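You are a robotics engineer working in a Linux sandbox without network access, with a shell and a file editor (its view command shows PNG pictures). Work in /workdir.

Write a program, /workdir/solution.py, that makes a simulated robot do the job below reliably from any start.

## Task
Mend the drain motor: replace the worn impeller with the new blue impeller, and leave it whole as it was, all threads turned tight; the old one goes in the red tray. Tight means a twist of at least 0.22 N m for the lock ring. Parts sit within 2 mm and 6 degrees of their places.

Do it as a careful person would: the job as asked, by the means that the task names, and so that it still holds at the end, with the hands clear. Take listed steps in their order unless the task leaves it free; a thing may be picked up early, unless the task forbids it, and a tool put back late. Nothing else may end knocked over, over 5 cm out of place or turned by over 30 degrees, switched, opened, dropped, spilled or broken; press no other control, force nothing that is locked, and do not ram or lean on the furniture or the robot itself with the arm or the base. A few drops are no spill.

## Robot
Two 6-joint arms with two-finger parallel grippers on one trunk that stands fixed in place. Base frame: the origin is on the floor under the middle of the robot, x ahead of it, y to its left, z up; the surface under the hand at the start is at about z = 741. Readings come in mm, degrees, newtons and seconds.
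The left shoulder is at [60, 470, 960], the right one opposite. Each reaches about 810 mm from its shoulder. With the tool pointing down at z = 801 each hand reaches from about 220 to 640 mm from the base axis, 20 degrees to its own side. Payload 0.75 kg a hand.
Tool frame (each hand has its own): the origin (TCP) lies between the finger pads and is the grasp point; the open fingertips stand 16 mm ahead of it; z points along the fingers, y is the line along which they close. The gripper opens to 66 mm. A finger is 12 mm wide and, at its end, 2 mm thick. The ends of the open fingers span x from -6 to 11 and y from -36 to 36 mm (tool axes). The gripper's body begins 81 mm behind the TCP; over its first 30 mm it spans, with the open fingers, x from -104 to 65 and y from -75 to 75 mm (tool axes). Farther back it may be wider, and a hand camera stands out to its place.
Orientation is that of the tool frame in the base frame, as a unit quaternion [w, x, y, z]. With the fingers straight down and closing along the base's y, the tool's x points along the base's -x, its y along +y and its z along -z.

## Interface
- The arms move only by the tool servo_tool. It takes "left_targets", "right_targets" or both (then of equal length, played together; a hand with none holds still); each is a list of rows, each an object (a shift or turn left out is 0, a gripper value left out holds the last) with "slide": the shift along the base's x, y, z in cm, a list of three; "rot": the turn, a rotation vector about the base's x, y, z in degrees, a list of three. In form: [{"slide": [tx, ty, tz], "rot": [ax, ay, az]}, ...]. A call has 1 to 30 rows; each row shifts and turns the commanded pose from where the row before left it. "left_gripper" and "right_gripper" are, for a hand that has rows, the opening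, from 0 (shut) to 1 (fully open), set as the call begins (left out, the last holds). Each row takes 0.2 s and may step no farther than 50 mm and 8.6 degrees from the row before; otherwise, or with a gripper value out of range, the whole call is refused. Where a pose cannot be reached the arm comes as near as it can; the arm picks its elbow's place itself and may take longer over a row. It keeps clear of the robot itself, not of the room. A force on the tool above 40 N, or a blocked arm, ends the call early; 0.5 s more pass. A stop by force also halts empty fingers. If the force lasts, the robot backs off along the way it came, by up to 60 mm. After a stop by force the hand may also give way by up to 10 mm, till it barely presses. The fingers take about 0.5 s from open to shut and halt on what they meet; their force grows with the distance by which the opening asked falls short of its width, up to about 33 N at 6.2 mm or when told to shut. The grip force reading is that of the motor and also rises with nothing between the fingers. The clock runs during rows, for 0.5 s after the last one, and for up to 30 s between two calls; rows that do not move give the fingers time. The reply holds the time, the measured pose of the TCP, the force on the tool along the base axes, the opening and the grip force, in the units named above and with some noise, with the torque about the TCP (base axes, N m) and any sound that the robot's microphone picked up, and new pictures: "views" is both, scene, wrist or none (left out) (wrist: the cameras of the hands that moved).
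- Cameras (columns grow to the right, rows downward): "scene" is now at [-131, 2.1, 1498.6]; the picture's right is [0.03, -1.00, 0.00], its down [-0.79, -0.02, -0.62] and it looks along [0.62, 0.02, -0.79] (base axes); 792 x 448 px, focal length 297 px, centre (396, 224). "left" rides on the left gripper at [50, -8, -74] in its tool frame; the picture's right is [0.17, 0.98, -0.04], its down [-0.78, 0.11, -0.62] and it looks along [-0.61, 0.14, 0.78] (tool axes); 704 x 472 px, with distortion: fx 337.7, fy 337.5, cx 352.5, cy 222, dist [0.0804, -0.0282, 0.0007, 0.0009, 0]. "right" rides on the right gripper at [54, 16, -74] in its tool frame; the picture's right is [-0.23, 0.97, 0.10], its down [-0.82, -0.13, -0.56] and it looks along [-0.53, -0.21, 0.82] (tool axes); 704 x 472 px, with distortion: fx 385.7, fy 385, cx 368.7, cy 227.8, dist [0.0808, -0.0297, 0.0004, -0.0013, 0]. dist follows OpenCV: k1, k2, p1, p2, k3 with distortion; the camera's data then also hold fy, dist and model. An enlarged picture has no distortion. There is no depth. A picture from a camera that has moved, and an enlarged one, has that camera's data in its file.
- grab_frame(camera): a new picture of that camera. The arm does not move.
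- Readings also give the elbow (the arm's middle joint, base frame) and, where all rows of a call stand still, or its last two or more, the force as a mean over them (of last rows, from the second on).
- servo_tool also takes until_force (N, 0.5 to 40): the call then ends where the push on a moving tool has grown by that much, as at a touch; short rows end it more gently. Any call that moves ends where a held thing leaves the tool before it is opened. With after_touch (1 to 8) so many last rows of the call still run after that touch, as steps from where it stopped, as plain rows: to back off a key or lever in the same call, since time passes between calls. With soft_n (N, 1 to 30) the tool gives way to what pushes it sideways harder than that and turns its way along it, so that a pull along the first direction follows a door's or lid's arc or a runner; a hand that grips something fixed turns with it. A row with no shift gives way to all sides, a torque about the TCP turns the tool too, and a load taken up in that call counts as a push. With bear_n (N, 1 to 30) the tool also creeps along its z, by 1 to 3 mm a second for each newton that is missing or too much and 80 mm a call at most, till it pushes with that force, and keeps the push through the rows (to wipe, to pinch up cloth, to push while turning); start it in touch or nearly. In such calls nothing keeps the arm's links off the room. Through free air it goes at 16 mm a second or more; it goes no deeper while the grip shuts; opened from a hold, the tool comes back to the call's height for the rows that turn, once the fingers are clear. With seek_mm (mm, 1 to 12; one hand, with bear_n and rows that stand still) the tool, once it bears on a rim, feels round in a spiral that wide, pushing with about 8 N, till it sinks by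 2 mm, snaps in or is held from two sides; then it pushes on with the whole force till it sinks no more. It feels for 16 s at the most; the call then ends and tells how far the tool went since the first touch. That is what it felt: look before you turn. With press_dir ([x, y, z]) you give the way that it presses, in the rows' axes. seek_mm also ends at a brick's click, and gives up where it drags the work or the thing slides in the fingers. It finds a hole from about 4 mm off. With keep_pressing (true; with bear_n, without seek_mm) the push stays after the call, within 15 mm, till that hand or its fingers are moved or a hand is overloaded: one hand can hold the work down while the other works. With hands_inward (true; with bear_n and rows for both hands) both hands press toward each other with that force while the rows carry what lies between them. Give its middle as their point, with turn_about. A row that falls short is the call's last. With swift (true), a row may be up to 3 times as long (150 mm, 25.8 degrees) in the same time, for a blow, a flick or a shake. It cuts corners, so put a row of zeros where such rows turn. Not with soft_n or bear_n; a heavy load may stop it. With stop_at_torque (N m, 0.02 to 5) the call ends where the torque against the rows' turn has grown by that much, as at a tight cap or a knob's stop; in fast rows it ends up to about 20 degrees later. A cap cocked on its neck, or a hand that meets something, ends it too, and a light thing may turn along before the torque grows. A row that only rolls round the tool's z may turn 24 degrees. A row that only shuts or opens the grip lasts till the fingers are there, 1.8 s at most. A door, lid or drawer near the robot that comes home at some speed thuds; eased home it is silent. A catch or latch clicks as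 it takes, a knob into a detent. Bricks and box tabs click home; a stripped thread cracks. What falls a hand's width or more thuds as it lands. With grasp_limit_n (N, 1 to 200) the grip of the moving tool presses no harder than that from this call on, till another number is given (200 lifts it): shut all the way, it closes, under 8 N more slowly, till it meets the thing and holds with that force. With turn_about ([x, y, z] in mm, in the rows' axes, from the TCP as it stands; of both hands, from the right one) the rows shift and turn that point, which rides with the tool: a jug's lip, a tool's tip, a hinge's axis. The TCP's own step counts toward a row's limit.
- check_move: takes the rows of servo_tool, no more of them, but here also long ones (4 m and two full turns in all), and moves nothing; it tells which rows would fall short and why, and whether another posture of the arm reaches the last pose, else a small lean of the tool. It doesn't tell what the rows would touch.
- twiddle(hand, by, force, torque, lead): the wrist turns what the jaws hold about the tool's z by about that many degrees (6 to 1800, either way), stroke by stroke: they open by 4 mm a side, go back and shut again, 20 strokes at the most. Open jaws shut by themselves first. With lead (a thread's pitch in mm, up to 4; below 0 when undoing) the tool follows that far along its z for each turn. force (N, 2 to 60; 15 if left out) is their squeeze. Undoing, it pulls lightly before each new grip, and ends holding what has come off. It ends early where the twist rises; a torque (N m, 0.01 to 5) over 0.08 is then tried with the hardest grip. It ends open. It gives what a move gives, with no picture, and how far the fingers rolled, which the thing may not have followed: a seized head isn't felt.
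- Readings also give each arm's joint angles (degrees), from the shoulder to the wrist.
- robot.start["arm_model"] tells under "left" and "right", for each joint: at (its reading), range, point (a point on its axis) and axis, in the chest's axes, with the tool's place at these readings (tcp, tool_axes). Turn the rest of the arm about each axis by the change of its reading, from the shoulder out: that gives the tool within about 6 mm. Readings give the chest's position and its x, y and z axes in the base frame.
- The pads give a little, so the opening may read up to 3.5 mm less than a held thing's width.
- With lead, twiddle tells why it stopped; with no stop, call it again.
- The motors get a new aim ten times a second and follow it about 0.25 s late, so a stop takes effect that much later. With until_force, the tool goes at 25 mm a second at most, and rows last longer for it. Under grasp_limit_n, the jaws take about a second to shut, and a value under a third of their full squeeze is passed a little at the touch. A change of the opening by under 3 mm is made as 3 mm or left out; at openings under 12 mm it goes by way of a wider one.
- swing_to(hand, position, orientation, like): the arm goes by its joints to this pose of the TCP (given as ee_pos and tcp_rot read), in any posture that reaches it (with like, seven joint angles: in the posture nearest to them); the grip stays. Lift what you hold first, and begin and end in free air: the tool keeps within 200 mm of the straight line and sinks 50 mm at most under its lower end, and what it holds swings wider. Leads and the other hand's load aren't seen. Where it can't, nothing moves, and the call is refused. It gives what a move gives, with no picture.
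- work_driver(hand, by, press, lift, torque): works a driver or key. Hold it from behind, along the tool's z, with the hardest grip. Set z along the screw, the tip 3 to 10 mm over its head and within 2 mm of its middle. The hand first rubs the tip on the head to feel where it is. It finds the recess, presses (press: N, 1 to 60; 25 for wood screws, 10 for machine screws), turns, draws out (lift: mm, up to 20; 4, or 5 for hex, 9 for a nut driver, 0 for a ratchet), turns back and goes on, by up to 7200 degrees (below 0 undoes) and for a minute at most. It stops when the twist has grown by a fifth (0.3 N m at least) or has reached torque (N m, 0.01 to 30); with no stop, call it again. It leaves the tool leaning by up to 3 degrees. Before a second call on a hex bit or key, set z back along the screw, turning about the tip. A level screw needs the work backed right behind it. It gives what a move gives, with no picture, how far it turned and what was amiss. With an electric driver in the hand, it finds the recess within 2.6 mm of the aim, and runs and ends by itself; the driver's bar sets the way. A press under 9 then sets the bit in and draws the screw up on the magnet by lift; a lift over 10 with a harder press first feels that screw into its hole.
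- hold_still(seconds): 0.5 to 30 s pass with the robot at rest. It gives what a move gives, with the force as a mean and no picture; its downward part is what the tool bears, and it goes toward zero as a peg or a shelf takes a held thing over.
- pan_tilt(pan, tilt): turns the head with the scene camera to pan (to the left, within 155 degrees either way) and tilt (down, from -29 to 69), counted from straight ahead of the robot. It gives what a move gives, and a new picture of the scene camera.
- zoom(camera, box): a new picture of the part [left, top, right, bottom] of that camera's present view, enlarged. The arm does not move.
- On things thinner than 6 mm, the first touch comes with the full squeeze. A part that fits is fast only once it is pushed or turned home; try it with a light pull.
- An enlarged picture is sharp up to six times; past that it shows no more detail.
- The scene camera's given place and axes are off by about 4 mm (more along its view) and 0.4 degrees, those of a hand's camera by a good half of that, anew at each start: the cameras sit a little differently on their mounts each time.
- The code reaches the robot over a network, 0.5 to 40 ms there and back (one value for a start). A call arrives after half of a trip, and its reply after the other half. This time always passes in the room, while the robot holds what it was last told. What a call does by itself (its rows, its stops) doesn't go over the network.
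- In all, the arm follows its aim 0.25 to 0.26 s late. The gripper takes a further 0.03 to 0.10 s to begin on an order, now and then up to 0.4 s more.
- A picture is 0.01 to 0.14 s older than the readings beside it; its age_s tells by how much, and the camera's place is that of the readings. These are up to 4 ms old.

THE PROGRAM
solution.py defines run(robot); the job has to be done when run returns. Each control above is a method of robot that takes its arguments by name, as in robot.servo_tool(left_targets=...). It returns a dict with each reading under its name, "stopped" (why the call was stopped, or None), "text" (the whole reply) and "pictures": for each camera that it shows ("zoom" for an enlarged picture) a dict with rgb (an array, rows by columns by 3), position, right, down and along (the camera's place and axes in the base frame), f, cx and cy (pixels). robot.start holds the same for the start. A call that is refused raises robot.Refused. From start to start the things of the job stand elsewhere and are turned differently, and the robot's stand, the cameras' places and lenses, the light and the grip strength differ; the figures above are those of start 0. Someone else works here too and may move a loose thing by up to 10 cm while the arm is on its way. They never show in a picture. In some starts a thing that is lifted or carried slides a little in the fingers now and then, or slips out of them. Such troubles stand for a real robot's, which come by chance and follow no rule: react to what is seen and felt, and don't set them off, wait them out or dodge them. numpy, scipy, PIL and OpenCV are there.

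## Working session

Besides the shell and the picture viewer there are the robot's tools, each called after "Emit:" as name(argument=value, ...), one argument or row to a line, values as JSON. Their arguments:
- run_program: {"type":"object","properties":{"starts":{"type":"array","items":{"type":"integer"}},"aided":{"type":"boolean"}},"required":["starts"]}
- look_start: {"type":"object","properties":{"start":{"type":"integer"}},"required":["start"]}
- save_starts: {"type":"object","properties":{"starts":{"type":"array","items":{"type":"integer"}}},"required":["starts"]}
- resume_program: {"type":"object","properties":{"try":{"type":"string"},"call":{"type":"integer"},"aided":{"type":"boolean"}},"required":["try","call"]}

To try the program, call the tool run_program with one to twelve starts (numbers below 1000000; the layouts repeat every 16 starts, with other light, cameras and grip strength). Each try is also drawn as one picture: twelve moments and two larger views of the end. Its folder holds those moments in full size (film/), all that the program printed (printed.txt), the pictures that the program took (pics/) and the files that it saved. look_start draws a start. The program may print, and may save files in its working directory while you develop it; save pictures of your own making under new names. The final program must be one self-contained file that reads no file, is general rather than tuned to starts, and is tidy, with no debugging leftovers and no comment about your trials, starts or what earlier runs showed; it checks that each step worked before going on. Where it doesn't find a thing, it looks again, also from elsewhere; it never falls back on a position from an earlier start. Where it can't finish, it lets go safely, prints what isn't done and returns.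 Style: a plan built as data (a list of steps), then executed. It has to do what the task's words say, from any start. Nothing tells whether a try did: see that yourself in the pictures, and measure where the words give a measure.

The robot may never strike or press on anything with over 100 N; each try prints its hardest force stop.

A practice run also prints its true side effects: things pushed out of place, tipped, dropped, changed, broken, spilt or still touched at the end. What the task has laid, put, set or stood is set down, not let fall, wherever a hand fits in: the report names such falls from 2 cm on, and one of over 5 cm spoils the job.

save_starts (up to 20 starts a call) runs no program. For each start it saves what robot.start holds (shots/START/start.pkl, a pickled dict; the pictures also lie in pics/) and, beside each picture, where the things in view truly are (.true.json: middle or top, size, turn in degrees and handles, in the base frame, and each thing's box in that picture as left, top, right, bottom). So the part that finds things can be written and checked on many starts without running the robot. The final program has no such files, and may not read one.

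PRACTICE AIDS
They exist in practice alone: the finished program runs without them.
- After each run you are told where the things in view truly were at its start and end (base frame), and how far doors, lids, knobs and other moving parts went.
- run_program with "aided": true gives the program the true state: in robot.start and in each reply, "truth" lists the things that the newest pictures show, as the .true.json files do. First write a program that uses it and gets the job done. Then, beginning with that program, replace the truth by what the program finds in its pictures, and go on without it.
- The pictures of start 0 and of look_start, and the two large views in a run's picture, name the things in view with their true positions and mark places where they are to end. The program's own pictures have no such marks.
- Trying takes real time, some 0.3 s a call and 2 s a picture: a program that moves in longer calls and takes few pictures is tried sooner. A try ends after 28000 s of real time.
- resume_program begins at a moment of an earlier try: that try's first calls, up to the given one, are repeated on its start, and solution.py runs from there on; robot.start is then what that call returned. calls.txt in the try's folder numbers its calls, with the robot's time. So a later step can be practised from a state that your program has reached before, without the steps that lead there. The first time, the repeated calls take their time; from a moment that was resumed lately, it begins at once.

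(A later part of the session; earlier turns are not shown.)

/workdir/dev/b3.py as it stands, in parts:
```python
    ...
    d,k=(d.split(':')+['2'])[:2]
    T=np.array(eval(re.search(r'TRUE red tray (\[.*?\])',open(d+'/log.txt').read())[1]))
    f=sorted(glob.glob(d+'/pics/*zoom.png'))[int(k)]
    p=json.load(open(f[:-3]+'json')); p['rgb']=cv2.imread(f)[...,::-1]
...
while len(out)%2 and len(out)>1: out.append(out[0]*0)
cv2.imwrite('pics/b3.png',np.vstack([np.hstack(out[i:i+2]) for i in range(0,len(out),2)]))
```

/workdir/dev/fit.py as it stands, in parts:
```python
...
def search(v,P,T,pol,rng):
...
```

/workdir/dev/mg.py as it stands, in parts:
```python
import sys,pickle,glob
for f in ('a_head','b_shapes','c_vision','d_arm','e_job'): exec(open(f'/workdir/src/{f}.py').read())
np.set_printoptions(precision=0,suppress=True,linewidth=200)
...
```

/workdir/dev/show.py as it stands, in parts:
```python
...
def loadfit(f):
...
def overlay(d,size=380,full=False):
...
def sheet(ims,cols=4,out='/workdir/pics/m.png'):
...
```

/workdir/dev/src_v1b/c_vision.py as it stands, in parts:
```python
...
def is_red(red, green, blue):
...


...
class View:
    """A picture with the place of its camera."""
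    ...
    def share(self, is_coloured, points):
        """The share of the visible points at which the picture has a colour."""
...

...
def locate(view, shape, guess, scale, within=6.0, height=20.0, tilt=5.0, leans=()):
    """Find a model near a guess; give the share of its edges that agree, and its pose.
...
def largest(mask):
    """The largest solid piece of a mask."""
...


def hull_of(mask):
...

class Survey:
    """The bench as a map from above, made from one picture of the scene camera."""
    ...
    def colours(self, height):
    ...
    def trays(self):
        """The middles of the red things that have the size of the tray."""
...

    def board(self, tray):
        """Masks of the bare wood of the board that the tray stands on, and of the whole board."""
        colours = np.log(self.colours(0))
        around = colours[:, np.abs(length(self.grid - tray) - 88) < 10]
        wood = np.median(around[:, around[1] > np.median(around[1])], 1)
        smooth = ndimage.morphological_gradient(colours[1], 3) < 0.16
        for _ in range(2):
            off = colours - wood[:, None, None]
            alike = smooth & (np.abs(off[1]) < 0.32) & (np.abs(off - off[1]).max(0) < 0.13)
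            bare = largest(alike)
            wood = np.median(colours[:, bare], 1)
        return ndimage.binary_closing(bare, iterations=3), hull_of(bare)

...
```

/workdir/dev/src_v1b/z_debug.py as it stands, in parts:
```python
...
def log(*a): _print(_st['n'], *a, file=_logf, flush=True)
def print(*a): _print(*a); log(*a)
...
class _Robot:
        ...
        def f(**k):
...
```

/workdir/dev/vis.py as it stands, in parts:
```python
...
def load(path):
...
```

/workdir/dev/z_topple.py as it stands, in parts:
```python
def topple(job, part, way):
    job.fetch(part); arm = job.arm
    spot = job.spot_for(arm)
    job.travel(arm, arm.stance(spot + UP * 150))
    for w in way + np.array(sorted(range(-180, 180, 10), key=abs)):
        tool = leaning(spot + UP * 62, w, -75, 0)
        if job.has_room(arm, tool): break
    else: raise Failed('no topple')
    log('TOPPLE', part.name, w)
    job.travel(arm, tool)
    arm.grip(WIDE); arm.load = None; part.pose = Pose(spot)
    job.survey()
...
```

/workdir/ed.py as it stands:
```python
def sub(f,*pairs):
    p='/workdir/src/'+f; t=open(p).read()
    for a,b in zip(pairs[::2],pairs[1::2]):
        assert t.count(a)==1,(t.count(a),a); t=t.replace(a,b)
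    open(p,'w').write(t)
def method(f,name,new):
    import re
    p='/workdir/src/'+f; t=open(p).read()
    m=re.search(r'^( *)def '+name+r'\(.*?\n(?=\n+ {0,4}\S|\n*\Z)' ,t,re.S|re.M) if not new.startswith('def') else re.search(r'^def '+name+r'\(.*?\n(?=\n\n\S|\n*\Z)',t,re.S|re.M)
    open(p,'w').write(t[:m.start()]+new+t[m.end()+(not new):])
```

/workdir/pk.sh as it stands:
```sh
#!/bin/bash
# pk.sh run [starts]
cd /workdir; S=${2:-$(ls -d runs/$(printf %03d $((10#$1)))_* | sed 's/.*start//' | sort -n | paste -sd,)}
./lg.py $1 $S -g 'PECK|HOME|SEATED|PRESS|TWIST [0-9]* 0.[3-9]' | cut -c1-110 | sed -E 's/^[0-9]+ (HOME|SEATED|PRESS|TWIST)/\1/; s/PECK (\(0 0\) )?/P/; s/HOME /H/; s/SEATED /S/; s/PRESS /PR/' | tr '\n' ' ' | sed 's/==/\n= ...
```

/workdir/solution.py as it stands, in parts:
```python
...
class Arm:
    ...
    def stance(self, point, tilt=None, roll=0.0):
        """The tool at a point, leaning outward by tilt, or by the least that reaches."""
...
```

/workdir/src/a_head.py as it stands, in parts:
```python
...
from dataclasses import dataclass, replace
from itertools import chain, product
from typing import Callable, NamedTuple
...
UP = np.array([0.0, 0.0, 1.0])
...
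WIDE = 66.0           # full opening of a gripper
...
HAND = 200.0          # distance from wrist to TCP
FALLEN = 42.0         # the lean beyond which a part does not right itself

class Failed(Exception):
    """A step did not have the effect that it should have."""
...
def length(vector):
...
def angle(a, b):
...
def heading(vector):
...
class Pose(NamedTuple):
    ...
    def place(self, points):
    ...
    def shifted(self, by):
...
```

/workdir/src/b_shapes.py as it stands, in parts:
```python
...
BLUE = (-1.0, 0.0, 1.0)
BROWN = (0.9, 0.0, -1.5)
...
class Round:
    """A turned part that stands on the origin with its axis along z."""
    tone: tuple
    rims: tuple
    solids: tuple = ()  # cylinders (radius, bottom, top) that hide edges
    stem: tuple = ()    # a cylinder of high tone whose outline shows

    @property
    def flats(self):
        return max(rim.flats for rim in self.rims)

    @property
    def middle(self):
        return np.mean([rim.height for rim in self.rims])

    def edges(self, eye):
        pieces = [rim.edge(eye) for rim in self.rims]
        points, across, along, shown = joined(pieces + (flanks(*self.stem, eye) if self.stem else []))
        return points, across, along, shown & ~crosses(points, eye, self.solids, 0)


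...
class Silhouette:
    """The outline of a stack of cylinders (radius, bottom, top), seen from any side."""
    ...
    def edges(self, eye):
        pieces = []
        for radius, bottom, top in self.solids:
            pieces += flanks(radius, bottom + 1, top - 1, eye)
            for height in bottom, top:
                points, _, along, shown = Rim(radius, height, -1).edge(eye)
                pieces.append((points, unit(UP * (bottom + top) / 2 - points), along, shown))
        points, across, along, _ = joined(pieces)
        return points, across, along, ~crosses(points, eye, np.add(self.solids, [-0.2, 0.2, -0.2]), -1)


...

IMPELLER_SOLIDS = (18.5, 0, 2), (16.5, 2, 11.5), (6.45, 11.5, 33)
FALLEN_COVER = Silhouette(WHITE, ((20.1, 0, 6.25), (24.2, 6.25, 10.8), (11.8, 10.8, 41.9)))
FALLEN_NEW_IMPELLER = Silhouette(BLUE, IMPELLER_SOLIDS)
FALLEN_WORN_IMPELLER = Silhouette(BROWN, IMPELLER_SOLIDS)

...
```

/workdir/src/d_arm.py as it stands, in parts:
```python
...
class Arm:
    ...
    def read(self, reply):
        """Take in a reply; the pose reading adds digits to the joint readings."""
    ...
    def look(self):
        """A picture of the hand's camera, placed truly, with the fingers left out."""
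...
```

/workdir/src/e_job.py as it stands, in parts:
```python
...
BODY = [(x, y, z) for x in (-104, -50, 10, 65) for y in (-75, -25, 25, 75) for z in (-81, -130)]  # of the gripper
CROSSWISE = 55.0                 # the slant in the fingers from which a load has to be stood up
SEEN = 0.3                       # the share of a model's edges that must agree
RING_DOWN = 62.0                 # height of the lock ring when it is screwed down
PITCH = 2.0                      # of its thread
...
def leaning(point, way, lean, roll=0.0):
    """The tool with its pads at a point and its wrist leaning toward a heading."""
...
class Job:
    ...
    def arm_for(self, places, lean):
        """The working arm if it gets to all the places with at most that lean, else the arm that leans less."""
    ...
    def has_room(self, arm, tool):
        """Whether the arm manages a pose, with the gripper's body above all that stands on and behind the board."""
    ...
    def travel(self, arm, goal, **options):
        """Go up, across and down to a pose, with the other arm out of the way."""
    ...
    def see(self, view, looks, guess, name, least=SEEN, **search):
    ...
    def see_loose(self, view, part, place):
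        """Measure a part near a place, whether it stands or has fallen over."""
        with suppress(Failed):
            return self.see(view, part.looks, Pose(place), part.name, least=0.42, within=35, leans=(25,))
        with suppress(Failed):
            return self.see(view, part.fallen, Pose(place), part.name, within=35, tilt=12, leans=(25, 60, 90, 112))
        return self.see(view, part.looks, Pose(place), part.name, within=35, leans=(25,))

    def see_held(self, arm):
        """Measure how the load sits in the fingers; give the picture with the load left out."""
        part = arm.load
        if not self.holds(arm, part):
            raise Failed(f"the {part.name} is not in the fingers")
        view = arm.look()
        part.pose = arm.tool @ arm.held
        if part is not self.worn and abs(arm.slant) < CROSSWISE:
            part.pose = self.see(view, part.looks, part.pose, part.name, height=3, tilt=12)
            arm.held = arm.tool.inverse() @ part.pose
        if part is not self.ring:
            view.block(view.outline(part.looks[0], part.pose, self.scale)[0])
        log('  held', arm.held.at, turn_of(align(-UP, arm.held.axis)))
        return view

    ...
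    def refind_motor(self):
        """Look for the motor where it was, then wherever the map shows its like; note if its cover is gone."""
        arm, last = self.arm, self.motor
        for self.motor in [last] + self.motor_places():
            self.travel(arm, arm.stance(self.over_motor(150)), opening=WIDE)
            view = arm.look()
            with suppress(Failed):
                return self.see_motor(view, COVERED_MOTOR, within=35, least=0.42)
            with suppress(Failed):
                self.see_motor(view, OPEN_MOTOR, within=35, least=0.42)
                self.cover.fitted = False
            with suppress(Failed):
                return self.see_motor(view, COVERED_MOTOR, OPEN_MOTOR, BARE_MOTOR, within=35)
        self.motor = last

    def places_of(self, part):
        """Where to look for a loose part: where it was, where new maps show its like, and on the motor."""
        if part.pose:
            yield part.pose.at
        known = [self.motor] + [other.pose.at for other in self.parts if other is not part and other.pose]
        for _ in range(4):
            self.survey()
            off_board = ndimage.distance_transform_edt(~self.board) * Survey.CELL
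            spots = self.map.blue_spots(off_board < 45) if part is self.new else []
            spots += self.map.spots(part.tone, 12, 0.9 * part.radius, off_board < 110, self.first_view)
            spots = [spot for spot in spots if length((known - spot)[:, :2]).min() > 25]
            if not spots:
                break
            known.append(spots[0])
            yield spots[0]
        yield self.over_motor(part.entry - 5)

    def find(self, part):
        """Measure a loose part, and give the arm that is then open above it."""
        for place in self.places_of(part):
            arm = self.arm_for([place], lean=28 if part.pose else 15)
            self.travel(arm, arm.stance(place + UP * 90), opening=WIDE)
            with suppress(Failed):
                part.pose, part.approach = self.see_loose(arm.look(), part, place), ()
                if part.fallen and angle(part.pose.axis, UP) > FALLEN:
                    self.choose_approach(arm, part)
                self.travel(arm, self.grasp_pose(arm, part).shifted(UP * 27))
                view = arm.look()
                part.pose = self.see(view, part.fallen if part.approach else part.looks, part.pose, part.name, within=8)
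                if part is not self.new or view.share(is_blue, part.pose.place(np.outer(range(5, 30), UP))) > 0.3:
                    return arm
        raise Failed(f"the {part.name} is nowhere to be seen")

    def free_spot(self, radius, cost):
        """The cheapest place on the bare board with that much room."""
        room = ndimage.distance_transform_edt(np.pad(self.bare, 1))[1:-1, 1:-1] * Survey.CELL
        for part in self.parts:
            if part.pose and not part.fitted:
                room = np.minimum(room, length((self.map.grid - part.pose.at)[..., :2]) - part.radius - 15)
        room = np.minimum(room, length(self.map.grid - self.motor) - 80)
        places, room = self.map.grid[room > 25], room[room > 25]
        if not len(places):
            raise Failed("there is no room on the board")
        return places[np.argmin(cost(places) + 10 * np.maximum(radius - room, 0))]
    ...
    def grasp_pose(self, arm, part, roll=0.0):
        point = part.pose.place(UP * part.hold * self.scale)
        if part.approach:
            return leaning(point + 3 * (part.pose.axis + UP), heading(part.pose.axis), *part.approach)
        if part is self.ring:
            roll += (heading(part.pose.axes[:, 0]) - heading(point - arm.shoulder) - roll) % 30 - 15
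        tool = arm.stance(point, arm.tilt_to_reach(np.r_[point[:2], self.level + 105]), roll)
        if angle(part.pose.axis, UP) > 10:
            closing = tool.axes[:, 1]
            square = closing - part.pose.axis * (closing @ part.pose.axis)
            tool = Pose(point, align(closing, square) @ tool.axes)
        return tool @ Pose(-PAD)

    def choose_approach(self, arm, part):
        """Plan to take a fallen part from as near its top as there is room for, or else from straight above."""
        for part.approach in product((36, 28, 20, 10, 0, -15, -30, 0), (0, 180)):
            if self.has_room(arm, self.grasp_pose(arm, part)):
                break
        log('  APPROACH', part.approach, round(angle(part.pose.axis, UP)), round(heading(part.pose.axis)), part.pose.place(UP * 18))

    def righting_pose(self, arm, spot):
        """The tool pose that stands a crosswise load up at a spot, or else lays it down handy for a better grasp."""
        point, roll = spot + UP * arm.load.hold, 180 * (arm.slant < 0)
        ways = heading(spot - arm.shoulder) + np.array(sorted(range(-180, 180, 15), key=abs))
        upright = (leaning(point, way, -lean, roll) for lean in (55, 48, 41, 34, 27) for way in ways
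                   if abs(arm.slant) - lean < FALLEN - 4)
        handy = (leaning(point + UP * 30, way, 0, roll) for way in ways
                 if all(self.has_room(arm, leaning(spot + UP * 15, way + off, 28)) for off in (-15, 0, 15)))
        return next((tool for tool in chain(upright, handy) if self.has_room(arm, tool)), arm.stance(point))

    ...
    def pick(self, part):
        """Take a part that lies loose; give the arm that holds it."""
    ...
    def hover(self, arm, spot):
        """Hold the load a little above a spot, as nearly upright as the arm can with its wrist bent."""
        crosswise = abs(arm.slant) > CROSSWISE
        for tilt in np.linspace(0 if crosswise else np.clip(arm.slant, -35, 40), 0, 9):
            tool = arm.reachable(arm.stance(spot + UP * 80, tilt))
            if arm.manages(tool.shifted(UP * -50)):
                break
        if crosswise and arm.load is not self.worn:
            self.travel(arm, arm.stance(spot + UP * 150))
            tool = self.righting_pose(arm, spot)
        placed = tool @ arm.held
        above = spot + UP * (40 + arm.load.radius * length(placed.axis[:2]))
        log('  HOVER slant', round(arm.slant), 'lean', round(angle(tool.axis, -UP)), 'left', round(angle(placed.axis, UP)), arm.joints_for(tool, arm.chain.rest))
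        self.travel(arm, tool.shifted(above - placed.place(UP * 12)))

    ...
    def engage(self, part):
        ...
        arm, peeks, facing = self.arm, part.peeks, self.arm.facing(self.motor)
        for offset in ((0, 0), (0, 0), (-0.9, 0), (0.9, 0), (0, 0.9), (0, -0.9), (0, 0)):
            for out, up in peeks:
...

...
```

View /workdir/pics/m.png

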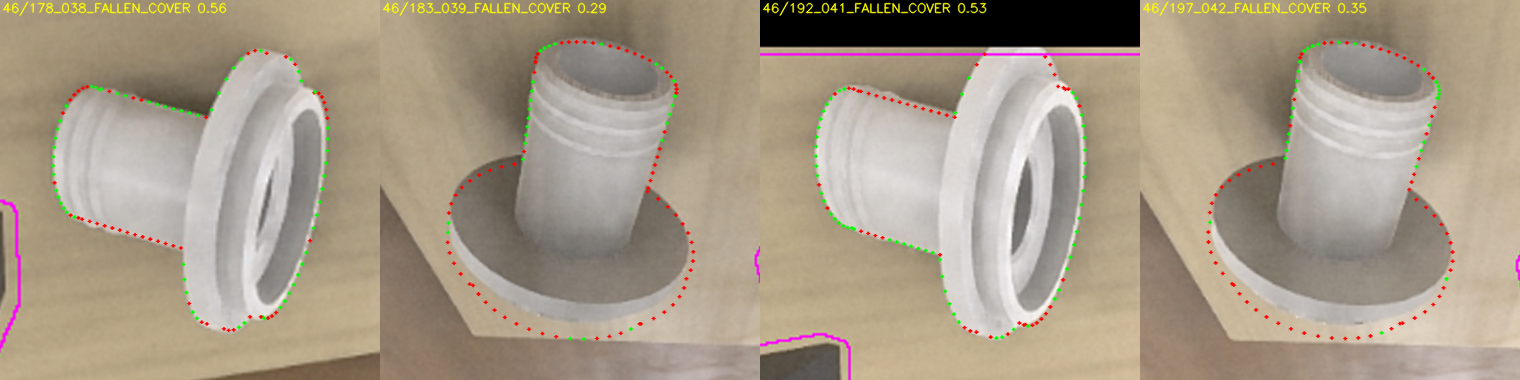

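```bash
cd /workdir && cat > /tmp/e3.py <<'E'
from ed import *
sub('a_head.py', 'FALLEN = 42.0 ', 'FALLEN = 55.0 ')
sub('e_job.py',
'''CROSSWISE = 55.0                 # the slant in the fingers from which a load has to be stood up
''', '',
'< CROSSWISE', '< FALLEN', '> CROSSWISE', '> FALLEN',
'''                part.pose = self.see(view, part.fallen if part.approach else part.looks, part.pose, part.name, within=8)
''', '''                if part.approach:
                    with suppress(Failed):
                        part.pose = self.see(view, part.fallen, part.pose, part.name, SURE, within=8, height=4)
                else:
                    part.pose = self.see(view, part.looks, part.pose, part.name, within=8)
''',
'part.name, least=0.42, within=35', 'part.name, SURE, within=35',
'part.name, within=35, tilt=12, leans=(25, 60, 90, 112))', 'part.name, 0.36, within=35, tilt=12, leans=(60, 90, 112))',
'COVERED_MOTOR, within=35, least=0.42', 'COVERED_MOTOR, within=35, least=SURE',
'OPEN_MOTOR, within=35, least=0.42', 'OPEN_MOTOR, within=35, least=SURE',
'''that must agree
''', '''that must agree,
SURE = 0.42                      # and the share that leaves no doubt
''')
method('e_job.py', 'righting_pose', '''    def righting_pose(self, arm, spot):
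        """The tool pose that holds a crosswise load as nearly upright at a spot as there is room for."""
        point, roll = spot + UP * arm.load.hold, 180 * (arm.slant < 0)
        ways = heading(spot - arm.shoulder) + np.array(sorted(range(-180, 180, 15), key=lambda way: abs(abs(way) - 85)))
        tools = (leaning(point, way, -lean, roll) for lean in (55, 48, 41, 34, 20) for way in ways)
        return next((tool for tool in tools if self.has_room(arm, tool)), arm.stance(point))
''')
sub('a_head.py', 'import chain, product', 'import product')
E
PYTHONPATH=. python3 /tmp/e3.py && sed -i 's/UP \* 62, w, -75/UP * 92, w, -80/' dev/z_topple.py && ./mk.sh && cat dev/z_topple.py >> solution.py
```

```text
(no output)
```

Emit:
run_program(
  starts=[45,47],
  aided=true,
)

```text
start 45: the program ran to its end; ended at 2409 s after 1468 calls; force stops 0; side effects: none; picture: runs/050_start45/film.png
truly, at the start (base frame, mm): drain motor middle [410.0, 37.0, 798.0], turned -118.0 degrees; blue impeller middle [474.0, -167.0, 779.0], turned 167.0 degrees; pump cover middle [410.0, 37.0, 846.0], turned -118.0 degrees; lock ring middle [410.0, 37.0, 832.0], turned -118.0 degrees; scrap top [323.0, -224.0, 766.0], turned 91.0 degrees; red tray middle [323.0, -224.0, 773.0], turned 91.0 degrees; drain motor parts board middle [400.0, -14.0, 762.0], turned -99.0 degrees
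truly, at the end (base frame, mm): drain motor middle [404.0, 40.0, 798.0], turned -117.0 degrees; blue impeller middle [404.0, 40.0, 830.0], turned 129.0 degrees; pump cover middle [405.0, 40.0, 846.0], turned 50.0 degrees; lock ring middle [404.0, 40.0, 832.0], turned -52.0 degrees; worn impeller middle [319.0, -229.0, 783.0], turned -129.0 degrees; scrap top [323.0, -224.0, 766.0], turned 91.0 degrees; red tray middle [323.0, -224.0, 773.0], turned 91.0 degrees
Trouble in 'topple': the blue impeller is nowhere to be seen
Trouble in 'push the blue impeller onto the shaft': the blue impeller does not sit straight in the fingers
Trouble in 'put the pump cover back': the pump cover does not go on
The drain motor is mended.

start 47: the program ran to its end; ended at 2034 s after 1194 calls; force stops 0; side effects: none; picture: runs/050_start47/film.png
truly, at the start (base frame, mm): drain motor middle [453.0, 111.0, 785.0], turned -118.0 degrees; blue impeller middle [617.0, 104.0, 767.0], turned 61.0 degrees; pump cover middle [453.0, 111.0, 833.0], turned -118.0 degrees; lock ring middle [453.0, 111.0, 819.0], turned -118.0 degrees; scrap top [477.0, -61.0, 754.0], turned 8.0 degrees; red tray middle [477.0, -61.0, 761.0], turned 8.0 degrees; drain motor parts board middle [475.0, 135.0, 749.0], turned -81.0 degrees
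truly, at the end (base frame, mm): drain motor middle [450.0, 113.0, 785.0], turned -120.0 degrees; blue impeller middle [450.0, 113.0, 818.0], turned -167.0 degrees; pump cover middle [450.0, 113.0, 833.0], turned 169.0 degrees; lock ring middle [450.0, 113.0, 819.0], turned -99.0 degrees; worn impeller middle [477.0, -55.0, 771.0], turned -127.0 degrees; scrap top [477.0, -61.0, 754.0], turned 8.0 degrees; drain motor parts board middle [475.0, 135.0, 749.0], turned -81.0 degrees
Trouble in 'push the blue impeller onto the shaft': the blue impeller does not sit straight in the fingers
The drain motor is mended.
```

```bash
cd /workdir && cat > dev/tp.py <<'E'
import sys,re,glob
for d in sorted(glob.glob(f'/workdir/runs/{int(sys.argv[1]):03d}_*')):
    print('==',d[14:]); on=False; t={}; last=None; out=''
    for l in open(d+'/log.txt'):
        l=re.sub(' +',' ',l.strip()); n=l.split(' ')[0]
        m=re.search(r'TRUE (pump cover|blue impeller|worn impeller) (\[.*?\]) (\S+) (\S+)',l)
        if m: last=(m[2].replace('.0','').replace(',',''),m[4])
        if 'TOPPLE' in l: on=True; out+='\n'+l[:17]
        if not on: continue
        if 'APPROACH' in l: out+='\n  '+l.replace('APPROACH','A')+f' true {last[0]} {last[1]};'
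        if 'HOVER' in l and abs(int(l.split()[3]))>6: out+=' '+' '.join(l.split()[:1]+l.split()[2:8])+';'
        if 'move pick' in l: out+=f' pick {last[1]};'
        if 'move set_down' in l: sd=last[1]
        if 'move let_go' in l and 'sd' in dir() and sd: out+=f' rel {sd}->{last[1]};'; sd=None
        if 'FALLEN' in l: out+=' q'+l.split()[4]
        if 'Trouble' in l: out+='\n'+l[:130]
    print(out)
E
python3 dev/tp.py 50
```

```text
== 050_start45

166 TOPPLE pump c q0.55
  179 A (36, 180) 112 -139 [395.9 251.6 778.3] true [390 252 781] 112; q0.35 pick 112; 197 slant -75 lean 34 left 41; rel 41->0; pick 0;
232 TOPPLE pump c q0.50
  245 A (36, 180) 111 -138 [314.3 118.8 779.9] true [310 121 781] 112; q0.28 pick 112; 267 slant -75 lean 41 left 34; rel 34->0; pick 1;
304 TOPPLE pump c 341 slant 15 lean 15 left 2; rel 0->0; pick 1; rel 24->0; pick 1;
408 TOPPLE blue i q0.40
  421 A (36, 180) 114 32 [351.7 228.1 771. ] true [349 230 774] 113; q0.44 pick 114; 445 slant -78 lean 20 left 58; rel 64->61; q0.48
  462 A (36, 180) 60 -144 [328.3 135.3 784.3] true [327 140 786] 61; q0.64 pick 60; 473 slant -22 lean 14 left 8; rel 7->0; pick 0;
503 TOPPLE blue i q0.12 q0.42
  525 A (36, 180) 112 -167 [384.2 145.9 771.4] true [383 150 774] 113; q0.37 q0.10 q0.02 q0.18
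557 Trouble in 'topple': the blue impeller is nowhere to be seen q0.52
  573 A (20, 0) 114 -167 [384.2 146.3 771. ] true [383 150 774] 113; q0.56 pick 113; 585 slant 92 lean 41 left 51; rel 57->0; pick 0;
619 TOPPLE blue i q0.16 q0.48
  641 A (0, 0) 113 -127 [359.2 144.1 771. ] true [358 149 774] 113; q0.58 pick 114; 652 slant 113 lean 41 left 72; rel 73->114; q0.52
  675 A (0, 0) 114 -123 [400.3 222. 771.4] true [399 226 774] 114; q0.48 pick 114; 690 slant 113 lean 41 left 72; rel 71->114; q0.57
  707 A (0, 0) 116 26 [317.9 107.1 770.8] true [314 111 774] 114; q0.57 pick 114; 721 slant 115 lean 41 left 74; rel 76->114; q0.57
  744 A (0, 0) 113 -126 [387.9 211.2 770.9] true [387 215 774] 114; q0.59 pick 113; 755 slant 113 lean 41 left 72; rel 70->113;
767 Trouble in 'push the blue impeller onto the shaft': the blue impeller does not sit straight in the fingers q0.54
  784 A (0, 0) 115 19 [320.3 105.6 770.6] true [316 110 774] 113; q0.54 pick 114; 799 slant 116 lean 41 left 75; rel 75->114; q0.52
  821 A (20, 0) 113 -146 [356.9 159.1 771.1] true [356 163 774] 114; q0.56 pick 113; 833 slant 92 lean 41 left 51; rel 55->0; pick 1; q0.48
  907 A (36, 180) 111 -160 [302.5 10.5 779.9] true [405 38 830] 0; q0.12 pick 111; 930 slant -74 lean 41 left 33; rel 32->0; pick 0;
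1072 Trouble in 'put the pump cover back': the pump cover does not go on rel 1->0; pick 0; pick 0;
== 050_start47

169 TOPPLE pump c q0.56
  182 A (36, 180) 111 85 [489. 316.9 766.1] true [488 318 768] 112; q0.52 pick 112; 199 slant -72 lean 41 left 31; rel 37->0; pick 0;
230 TOPPLE pump c q0.51
  243 A (28, 180) 112 -84 [409.2 330.7 765.7] true [409 326 768] 112; q0.32 pick 112; 258 slant -84 lean 34 left 50; rel 51->0; pick 0;
289 TOPPLE pump c rel 25->0; pick 0; 357 slant 24 lean 24 left 0; rel 0->0; pick 1;
387 TOPPLE blue i q0.58
  400 A (28, 180) 114 88 [409.3 345.9 757.7] true [409 343 762] 113; q0.47 pick 114; 415 slant -85 lean 20 left 65; rel 67->114; q0.60
  431 A (0, 0) 114 -116 [511.4 215.8 757.7] true [511 215 762] 114; q0.59 pick 114; 444 slant 115 lean 48 left 67; rel 67->113; q0.62
  463 A (20, 0) 114 -118 [357. 170.1 756.9] true [356 168 762] 113; q0.58 pick 113; 474 slant 94 lean 48 left 46; rel 48->0; pick 0;
505 TOPPLE blue i q0.55
  518 A (20, 0) 115 -112 [360.6 171.7 756.8] true [359 169 762] 113; q0.54 pick 114; 530 slant 94 lean 48 left 46; rel 49->0; pick 1;
560 TOPPLE blue i q0.59
  573 A (28, 180) 114 67 [408.2 344.6 757.9] true [407 342 762] 113; q0.45 pick 114; 597 slant -85 lean 20 left 65; rel 68->111; q0.05 q0.53
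  621 A (0, 0) 115 -30 [463.8 189.8 758. ] true [461 188 762] 113; q0.55 pick 115; 652 slant 115 lean 48 left 67; rel 67->114; q0.63
  670 A (10, 0) 114 -55 [549.2 230.7 757.5] true [547 229 762] 114; q0.59 pick 112; 693 slant 104 lean 41 left 63; rel 62->114; q0.38
  711 A (36, 180) 87 -135 [394.3 325. 757.7] true [394 324 762] 114; q0.17 pick 113; 726 slant -71 lean 20 left 51; rel 66->113;
737 Trouble in 'push the blue impeller onto the shaft': the blue impeller does not sit straight in the fingers q0.56
  754 A (0, 0) 114 -114 [528.6 224.1 757.7] true [528 223 762] 113; q0.59 pick 114; 766 slant 114 lean 55 left 59; rel 58->0; pick 1; pick 0; pick 0;
```

```bash
cd /workdir && grep -n "TRUE pump cover" runs/050_start45/log.txt | awk '{split($1,a,":"); if (a[2]>385 && a[2]<915) print}' | tr -s ' ' | cut -c1-100; ./lg.py 50 45 960 1075 -g "PECK|held|fit|trim|TRUE drain|TRUE blue" | cut -c1-200 | head -40;  python3 dev/show.py runs/050_start45/fits/{525,53}*FALLEN* runs/050_start47/fits/{711,716}*FALLEN*
```

```text
1901:913 TRUE pump cover [299.0, 13.0, 780.0] 126.0 112
1905:914 TRUE pump cover [299.0, 14.0, 780.0] 127.0 111
== 45
960 fit 133 COVER .54 [381.5 159.7 780.8] d [-.7 -.4 .7] tilt [-.8 -0]
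960 held [2.1 -.5 38.4] [.5 -.9 0]
965 fit 134 COVER .60 [423.9 12.2 874.1] d [.2 .2 0] tilt [-4.5 -3.7]
965 held [2.1 -.2 38.3] [.4 -.8 0]
965 fit 135 OPEN_MOTOR .43 [405.6 34 759.5] d [-.5 -.6 .2] tilt [0 -0]
969 trim 2 [.6 -.3 6.7] [.3 .2 6.3]
973 PECK (0 0) [.7 .6 0]
976 fit 136 COVER .59 [424.6 11.3 876.2] d [-0 .1 -.3] tilt [-4.9 -4]
976 held [2.3 -.2 38.6] [.4 -.9 0]
976 fit 137 OPEN_MOTOR .64 [405.8 34.1 759.4] d [.2 .1 0] tilt [0 -0]
981 trim 3 [.2 -1.7 6.1] [.1 -0 5.8]
985 PECK (0 0) [1.2 -.2 .4]
988 fit 138 COVER .57 [425.7 10.5 877.3] d [.1 .3 .1] tilt [-4.3 -4]
988 held [2.4 .1 38.4] [.1 -.4 0]
988 fit 139 OPEN_MOTOR .46 [405.9 34.1 759.4] d [.1 -0 0] tilt [0 -0]
995 trim 5 [1.6 -1.8 8.2] [-0 -.1 7.6] |999 motor [405 38 798] -117 0
999 PECK (-.9 0) [-0 .5 -.3]
1002 fit 140 COVER .54 [423 11.2 875.8] d [-.4 -.3 -.1] tilt [-4.8 -3.5]
1002 held [2.4 -.4 38.6] [.2 -.4 0]
1002 fit 141 OPEN_MOTOR .64 [405.4 34 759.6] d [-.5 -.1 .3] tilt [-0 -0]
1014 trim 10 [1.5 -.8 5.9] [-0 .1 5.2]
1017 PECK (.9 0) [2.3 .4 1.1]
1020 fit 142 COVER .64 [422.9 11.9 874.6] d [.3 .4 .5] tilt [-4.7 -3.8]
1020 held [2.5 -0 38] [0 -.6 0]
1020 fit 143 OPEN_MOTOR .59 [405.9 33.8 759.6] d [.5 -.2 .2] tilt [-0 -0]
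1030 trim 8 [1.1 -1.4 6.3] [.2 -.2 6.1]
1034 PECK (0 .9) [.1 1 .7]
1037 fit 144 COVER .57 [424.7 12.1 874] d [.5 .1 -.5] tilt [-4.3 -3.6]
1037 held [2.4 .4 38.5] [-.1 -.5 0]
1037 fit 145 OPEN_MOTOR .66 [405.9 34.3 759.4] d [0 .5 .1] tilt [0 0]
1049 trim 10 [1.6 .5 2.7] [.3 .2 2.8]
1052 PECK (0 -.9) [.1 .2 -.3]
1055 fit 146 COVER .59 [424.1 11.1 877.1] d [-.3 -.1 .4] tilt [-4.7 -4]
1055 held [2.4 .1 38.2] [-.1 -.6 0]
1055 fit 147 OPEN_MOTOR .57 [405.7 34.2 759.4] d [-.2 -.1 .1] tilt [0 -0]
1067 trim 10 [1.7 -2.9 10] [-.3 -2 10.3]
1072 PECK (0 0) [1.7 .4 1.1]
```

View /workdir/pics/m.png

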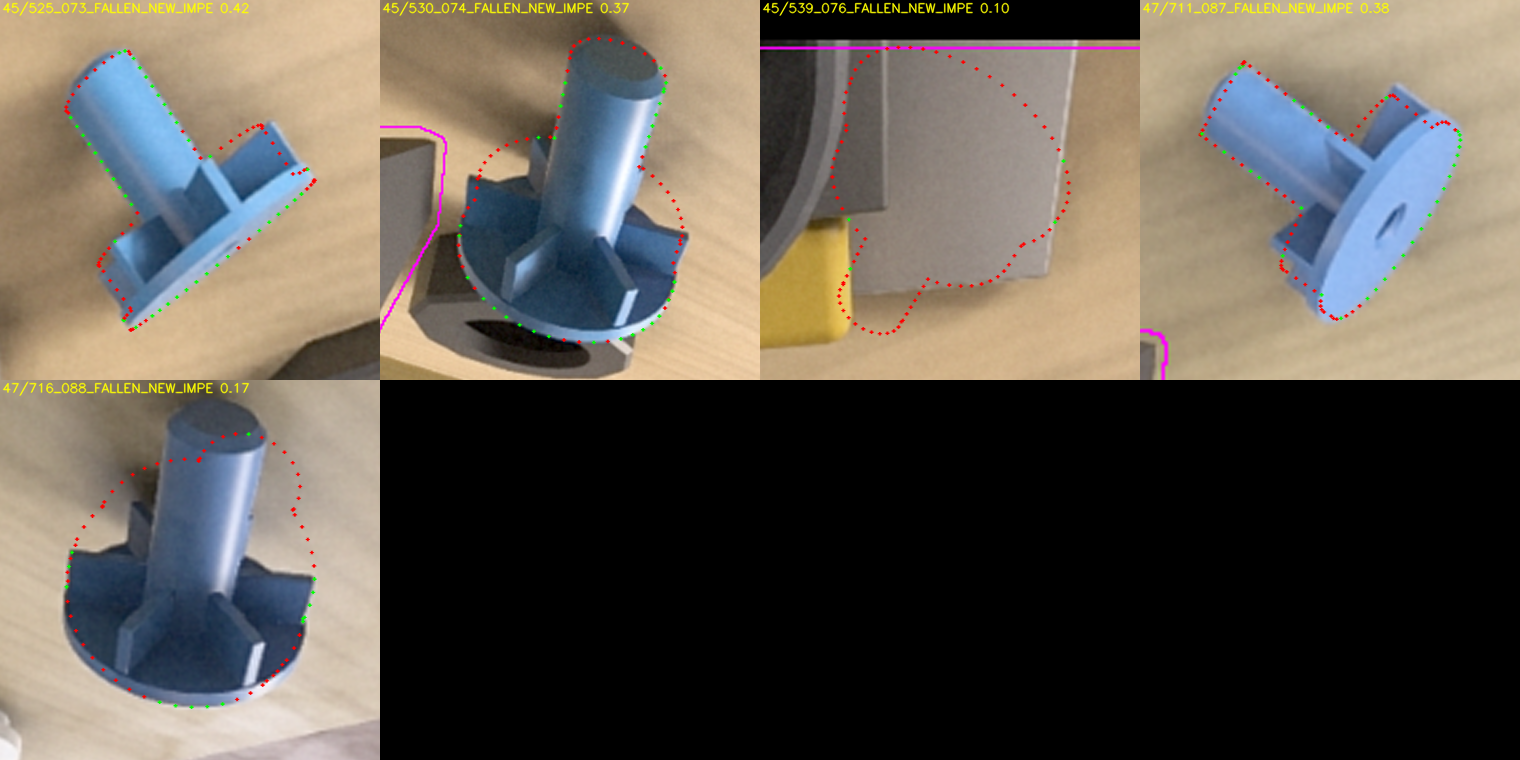

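```bash
cd /workdir && cat > /tmp/e4.py <<'E'
from ed import *
sub('b_shapes.py', '''    solids: tuple
    flats = 0''', '''    solids: tuple
    vanes: tuple = ()   # cylinders that hide edges but have no outline of their own
    flats = 0''',
'np.add(self.solids, [-0.2', 'np.add(self.solids + self.vanes, [-0.2',
'IMPELLER_SOLIDS = (18.5, 0, 2), (16.5, 2, 11.5), (6.45, 11.5, 33)\n', '',
'Silhouette(BLUE, IMPELLER_SOLIDS)', 'Silhouette(BLUE, ((18.5, 0, 2), (6.45, 2, 32.9)), ((16.5, 3, 12),))',
'Silhouette(BROWN, IMPELLER_SOLIDS)', 'replace(FALLEN_NEW_IMPELLER, tone=BROWN)')
E
PYTHONPATH=. python3 /tmp/e4.py; cat > dev/ly3.py <<'E'
import sys,time; sys.path.insert(0,'/workdir/dev')
from show import *
from multiprocessing import Pool
def one(f):
    d=loadfit(f)
    if not d['k'].get('leans'): return
    q,p=locate(d['view'],d['shape'],d['guess'],d['scale'],**d['k'])
    s=f"{f[18:36]} {d['q']:.2f} {angle(d['pose'].axis,UP):.0f} {heading(d['pose'].axis):.0f} -> {q:.2f} {angle(p.axis,UP):.0f} {heading(p.axis):.0f} {p.place(UP*17)-d['pose'].place(UP*17)}"
    d['q'],d['pose']=q,p
    return s,overlay(d,200)
R=[r for r in Pool(4).map(one,sorted(glob.glob('/workdir/runs/050_*/fits/*FALLEN_NEW*'))) if r]
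print('\n'.join(r[0] for r in R)); sheet([r[1] for r in R],7)
E
nproc; OMP_NUM_THREADS=1 python3 dev/ly3.py; ./pk.sh 42 | cut -c1-250
```

```text
2
start45/fits/421_0 0.40 114 32 -> 0.62 116 32 [0.11 0.25 0.65]
start45/fits/462_0 0.48 60 -144 -> 0.67 59 -145 [-0.36  0.04  0.87]
start45/fits/516_0 0.12 114 -118 -> 0.39 57 16 [  6.55   8.45 -16.34]
start45/fits/525_0 0.42 112 -167 -> 0.56 104 -168 [-1.47 -0.11  0.99]
start45/fits/539_0 0.10 111 -54 -> 0.24 82 152 [ -7.02  12.82 -10.91]
start45/fits/548_0 0.02 90 -90 -> 0.02 62 76 [-8.58  1.03  3.27]
start45/fits/557_0 0.18 112 -74 -> 0.20 39 -152 [-32.17 -37.49   3.38]
start45/fits/573_0 0.52 114 -167 -> 0.72 114 -166 [-0.2   0.01  0.05]
start45/fits/632_0 0.16 53 -149 -> 0.21 84 -150 [ 11.4   -2.06 -15.37]
start45/fits/641_1 0.48 113 -127 -> 0.70 114 -126 [-0.16 -0.15  0.38]
start45/fits/675_1 0.52 114 -123 -> 0.69 114 -123 [-0.05 -0.04  0.05]
start45/fits/707_1 0.57 116 26 -> 0.78 115 26 [-0.08 -0.02  0.29]
start45/fits/744_1 0.57 113 -126 -> 0.70 114 -125 [-0.07 -0.2   0.1 ]
start45/fits/784_1 0.54 115 19 -> 0.69 115 19 [-0.04  0.03  0.31]
start45/fits/821_1 0.52 113 -146 -> 0.76 114 -146 [-0.11  0.01  0.34]
start47/fits/400_0 0.58 114 88 -> 0.68 114 88 [-0.13  0.03  0.35]
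start47/fits/431_0 0.60 114 -116 -> 0.79 114 -116 [-0.06 -0.03  0.14]
start47/fits/463_0 0.62 114 -118 -> 0.76 114 -118 [-0.13  0.06  0.45]
start47/fits/518_0 0.55 115 -112 -> 0.72 115 -112 [-0.15  0.03  0.34]
start47/fits/573_0 0.59 114 67 -> 0.80 114 67 [-0.02  0.01  0.08]
start47/fits/612_0 0.05 88 -15 -> 0.17 126 -171 [ 85.49  51.14 -13.71]
start47/fits/621_0 0.53 115 -30 -> 0.76 114 -30 [ 0.12  0.04 -0.36]
start47/fits/670_0 0.63 114 -55 -> 0.83 114 -54 [0.04 0.01 0.09]
start47/fits/711_0 0.38 87 -135 -> 0.47 85 -135 [-1.15 -0.14  2.96]
start47/fits/754_0 0.56 114 -114 -> 0.71 114 -113 [-0.1  -0.14  0.33]

== 45 244 P[2.4 -.2 .1] 256 P[1.8 -.2 -.8] 273 P(-.9 0) [.6 .1 -4.8] H[1.4 -.1 8.4] PR[.6 -.1 1] 18.1 329 P[-1.2 0 -4] H[.2 .2 1.2] S[.9 -.1 1.2] .3 365 P[.3 .2 -4.4] H[.5 .2 2.5] TWIST 46 .38 .13 
== 46 241 P[1.3 .4 -3.8] H[.8 .7 1.9] PR[-.2 -.5 -.2] 25.9 300 P[.4 .5 -5.4] H[.9 .6 .6] S[.8 -.4 .3] .1 335 P[.2 .1 -5.4] H[.2 .3 -.2] TWIST 62 .39 .1 
== 47 226 P[.7 .5 -4.1] H[.8 .5 -0] PR[1 .7 -.1] 18.4 284 P[.8 .3 -6] H[1.2 .4 .4] S[.2 -.5 -.2] .1 327 P[-.3 -.2 -6.4] H[.2 -.2 .7] TWIST 118 .41 .1 
== 48 244 P[.6 .1 -2.8] 257 P[1.1 .4 -4] H[1.4 .1 -.5] PR[-.3 .1 -0] 22.1 311 P[.8 .3 -5.8] H[1.3 .4 .2] S[.8 -0 .1] .1 363 P[.2 -.6 -1.1] 373 P[-2 -.6 -5.8] H[-1.1 -.3 -.2] TWIST 126 .41 .12 
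== 49 278 P[.9 .4 -1.6] 289 P[2.5 .7 .2] 305 P(-.9 0) [-.1 0 -6.7] H[.5 .1 .3] PR[.3 .3 .6] 20.7 359 P[-.2 .5 -4.1] H[1.1 .4 .8] S[.6 -.4 .1] .1 397 P[-1.1 .1 -4.6] H[-.6 .9 2.2] TWIST 126 .4 .08499999999999999 
== 50 250 P[.9 .4 -5.7] H[.8 .6 -.7] PR[1.3 .4 -.1] 23.4 303 P[.2 -.2 -4.3] H[1.7 .2 .3] S[.7 -.3 .2] .1 339 P[0 .2 -5.6] H[.2 .2 .2] TWIST 134 .45 .11 
== 51 270 P[.9 .6 -4.9] H[1.1 .7 -.3] PR[.6 0 -.3] 21.7 334 P[-.5 -.4 -4.4] H[1.7 .2 .4] S[.8 -.5 .1] .1 376 P[-.8 .4 -4.5] H[-.5 .4 .9] TWIST 242 .45 .11 
== 52 250 P[.6 .3 -4.1] H[.5 .5 -.1] PR[1.3 .2 -0] 24.9 302 P[.7 .6 -5] H[.9 .7 .7] S[1.1 -.5 .7] .5 341 P[2 .7 -.1] 350 P[.1 .1 -6.6] H[.6 .2 -.4] TWIST 76 .4 .06 
== 53 256 P[.5 .2 -5.3] H[.8 .3 -.1] PR[.4 .2 -.2] 22.4 309 P[.9 -.3 -5.6] H[1.1 -.2 .5] S[.2 -.4 1] .3 347 P[-.5 1.2 -5.4] H[-.3 .7 .8] TWIST 104 .48 .08 
== 54 245 P[.5 0 -2.8] 256 P[.5 .3 -3.5] H[.2 .1 -.2] PR[-0 1 -.4] 20 313 P[.5 .1 -5.8] H[1 .2 .3] S[1 -.7 -.4] .3 348 P[-1.9 .1 -5.7] H[-1.2 .4 1.1] TWIST 286 .4 .11 
== 55 231 P[-0 .1 -6.2] H[.7 .8 -.2] PR[1 .4 -.2] 21.5 283 P[-.4 .4 -4.7] H[1.3 .7 .4] S[.8 .1 -.1] .1 327 P[.9 .3 -2] 344 P[-.5 .1 -6.2] H[-.3 .2 .5] TWIST 246 .47 .12 
== 58 323 P[.9 -.1 -3.6] H[1.2 -0 5.9] PR[1.9 0 -.9] 17.5 385 P[.8 -.1 -3.1] H[.8 -.1 3.4] S[.5 -.4 -.3] .1 420 P[-.7 -.1 -5.4] H[-.6 -.2 1.3] TWIST 44 .49 .1 
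```

View /workdir/pics/m.png

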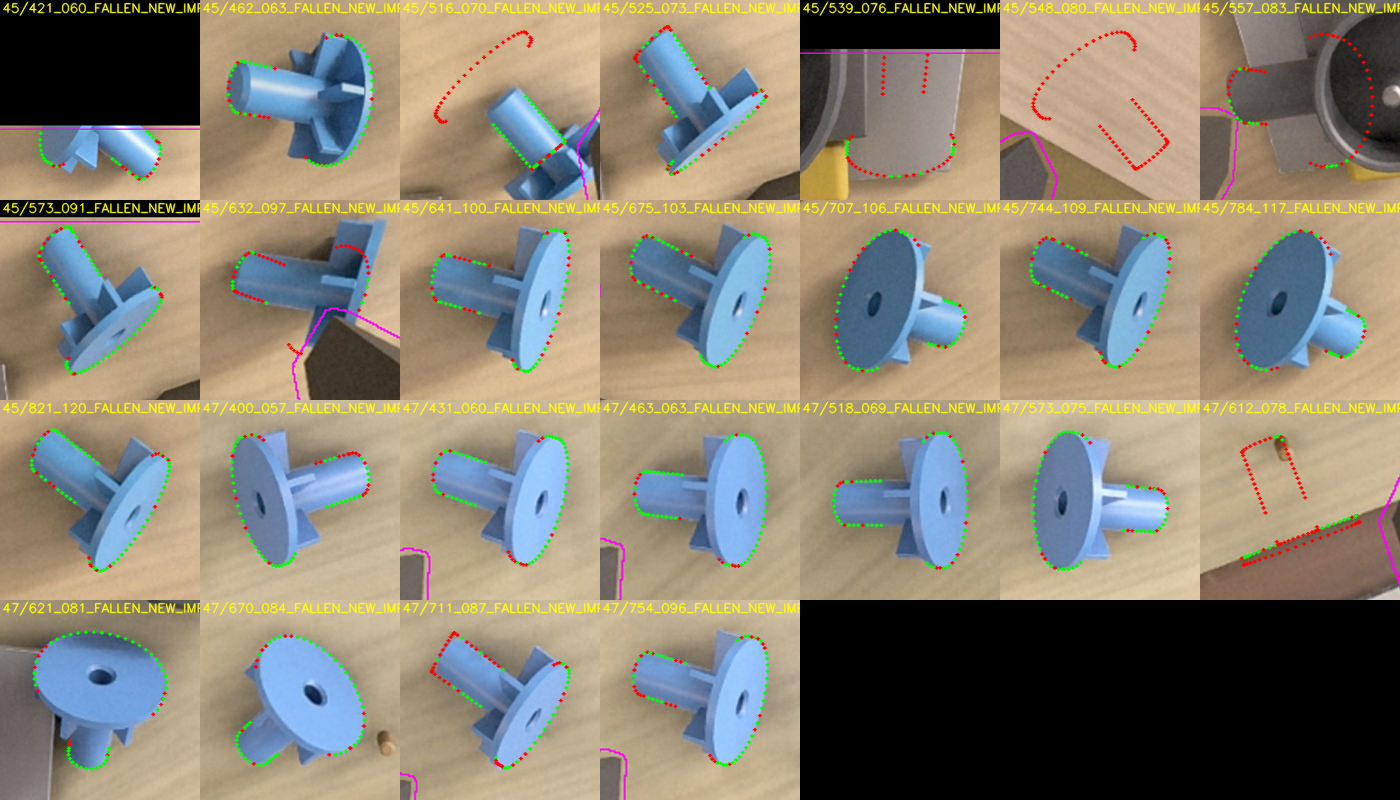

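```bash
cd /workdir && cat > /tmp/e5.py <<'E'
from ed import *
sub('e_job.py',
'part.name, 0.36, within=35, tilt=12, leans=(60, 90, 112))', 'part.name, SURE, within=35, tilt=12, leans=(60, 112))',
'((0, 0), (0, 0), (-0.9, 0), (0.9, 0), (0, 0.9), (0, -0.9), (0, 0))', '((0, 0), (-0.4, 0), (-1, 0), (0.9, 0), (-0.4, 0.9), (-0.4, -0.9), (-1.8, 0))',
'product((36, 28, 20, 10, 0, -15, -30, 0), (0, 180)):', '''((36, 0), (30, 0), (24, 0), (35, 180), (18, 0), (28, 180), (10, 0), (0, 0), (0, 180),
                              (-20, 0), (-20, 180), (0, 0)):''',
'''        for _ in range(4):
            arm = self.pick(part)''', '''        for _ in range(5):
            arm = self.pick(part)''')
sub('a_head.py', 'from itertools import product\n', '')
method('e_job.py', 'find', '''    def find(self, part):
        """Measure a loose part, and give the arm that is then open above it."""
        for place in self.places_of(part):
            arm = self.arm_for([place], lean=28 if part.pose else 15)
            self.travel(arm, arm.stance(place + UP * 90), opening=WIDE)
            with suppress(Failed):
                view = arm.look()
                pose = self.see_loose(view, part, place)
                if part is not self.new or view.share(is_blue, pose.place(np.outer(range(5, 30), UP))) > 0.3:
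                    part.pose = pose
                    self.look_closely(arm, part)
                    return arm
        raise Failed(f"the {part.name} is nowhere to be seen")

    def look_closely(self, arm, part):
        """Measure a part once more, from just above its grasp."""
        part.approach = ()
        if part.fallen and angle(part.pose.axis, UP) > FALLEN:
            self.choose_approach(arm, part)
        self.travel(arm, self.grasp_pose(arm, part).shifted(UP * 27))
        if part.approach:
            with suppress(Failed):
                part.pose = self.see(arm.look(), part.fallen, part.pose, part.name, SURE, within=8, height=4)
        else:
            part.pose = self.see(arm.look(), part.looks, part.pose, part.name, within=8)
''')
method('e_job.py', 'righting_pose', '''    def righting_pose(self, arm, spot):
        """The tool pose that stands a crosswise load up at a spot, or else lays it down handy for a better grasp."""
        point, roll = spot + UP * (arm.load.hold + 6), 180 * (arm.slant < 0)
        ways = heading(spot - arm.shoulder) + np.array(sorted(range(-180, 180, 15), key=lambda way: abs(abs(way) - 85)))
        tools = [leaning(point, way, -lean, roll) for lean in (55, 51, 47, 41, 34, 27, 20) for way in ways
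                 if abs(arm.slant) - lean < FALLEN - 3]
        tools += [leaning(point, way, 0, roll) for way in ways
                  if all(self.has_room(arm, leaning(spot + UP * 10, way + off, 22)) for off in (-25, 0, 25))]
        return next((tool for tool in tools if self.has_room(arm, tool)), arm.stance(point))
''')
sub('c_vision.py', '''    def board(self, tray):''', '''    def contents(self, tray):
        """The area in square mm of the largest thing that lies in the tray."""
        red = is_red(*self.colours(14)) & (length(self.grid - tray) < 80)
        inside = ndimage.binary_erosion(hull_of(largest(red)), iterations=3)
        return largest(inside & ~red).sum() * self.CELL ** 2

    def board(self, tray):''')
E
PYTHONPATH=. python3 /tmp/e5.py; cat > dev/tr.py <<'E'
import json,glob,sys,re
for f in ('a_head','b_shapes','c_vision'): exec(open(f'/workdir/src/{f}.py').read())
out=[]
for d in sorted(glob.glob('runs/04[02]_*')):
    T=np.array(eval(re.search(r'TRUE red tray (\[.*?\])',open(d+'/log.txt').read())[1])); r=[]
    fs=sorted(glob.glob(d+'/pics/*zoom.png'))
    for f in (fs[1],fs[-1]):
        p=json.load(open(f[:-3]+'json')); p['rgb']=cv2.imread(f)[...,::-1]
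        S=Survey(View(p),T[2]-14); t=S.trays()[0]; r.append(S.contents(t))
        im=np.ascontiguousarray((S.colours(14)-8).transpose(1,2,0).clip(0,255).astype(np.uint8))
        c=((t-S.grid[0,0])[:2]/2).astype(int); im=np.pad(im,((40,40),(40,40),(0,0)))[c[0]:c[0]+80,c[1]:c[1]+80]
        im=cv2.resize(im[::-1,::-1,::-1],(128,128)); cv2.putText(im,'%d'%r[-1],(2,12),0,.45,(0,0,0)); out.append(im)
    print(d[5:],r,end='; ')
cv2.imwrite('pics/b3.png',np.vstack([np.hstack(out[i:i+12]) for i in range(0,len(out),12)]))
E
python3 dev/tr.py
```

```text
040_start32 [np.float64(0.0), np.float64(1144.0)]; 040_start33 [np.float64(0.0), np.float64(968.0)]; 040_start34 [np.float64(0.0), np.float64(1304.0)]; 040_start35 [np.float64(0.0), np.float64(1088.0)]; 040_start36 [np.float64(0.0), np.float64(1000.0)]; 040_start37 [np.float64(0.0), np.float64(1152.0)]; 040_start38 [np.float64(0.0), np.float64(1316.0)]; 040_start39 [np.float64(0.0), np.float64(1300.0)]; 040_start40 [np.float64(0.0), np.float64(956.0)]; 040_start41 [np.float64(0.0), np.float64(1136.0)]; 040_start42 [np.float64(0.0), np.float64(1320.0)]; 040_start43 [np.float64(0.0), np.float64(1168.0)]; 042_start45 [np.float64(0.0), np.float64(1200.0)]; 042_start46 [np.float64(0.0), np.float64(1012.0)]; 042_start47 [np.float64(0.0), np.float64(1128.0)]; 042_start48 [np.float64(0.0), np.float64(1184.0)]; 042_start49 [np.float64(0.0), np.float64(1020.0)]; 042_start50 [np.float64(0.0), np.float64(1136.0)]; 042_start51 [np.float64(0.0), np.float64(1220.0)]; 042_start52 [np.float64(0.0), np.float64(1204.0)]; 042_start53 [np.float64(0.0), np.float64(1220.0)]; 042_start54 [np.float64(0.0), np.float64(1120.0)]; 042_start55 [np.float64(0.0), np.float64(1328.0)]; 042_start58 [np.float64(0.0), np.float64(1308.0)]; 
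```

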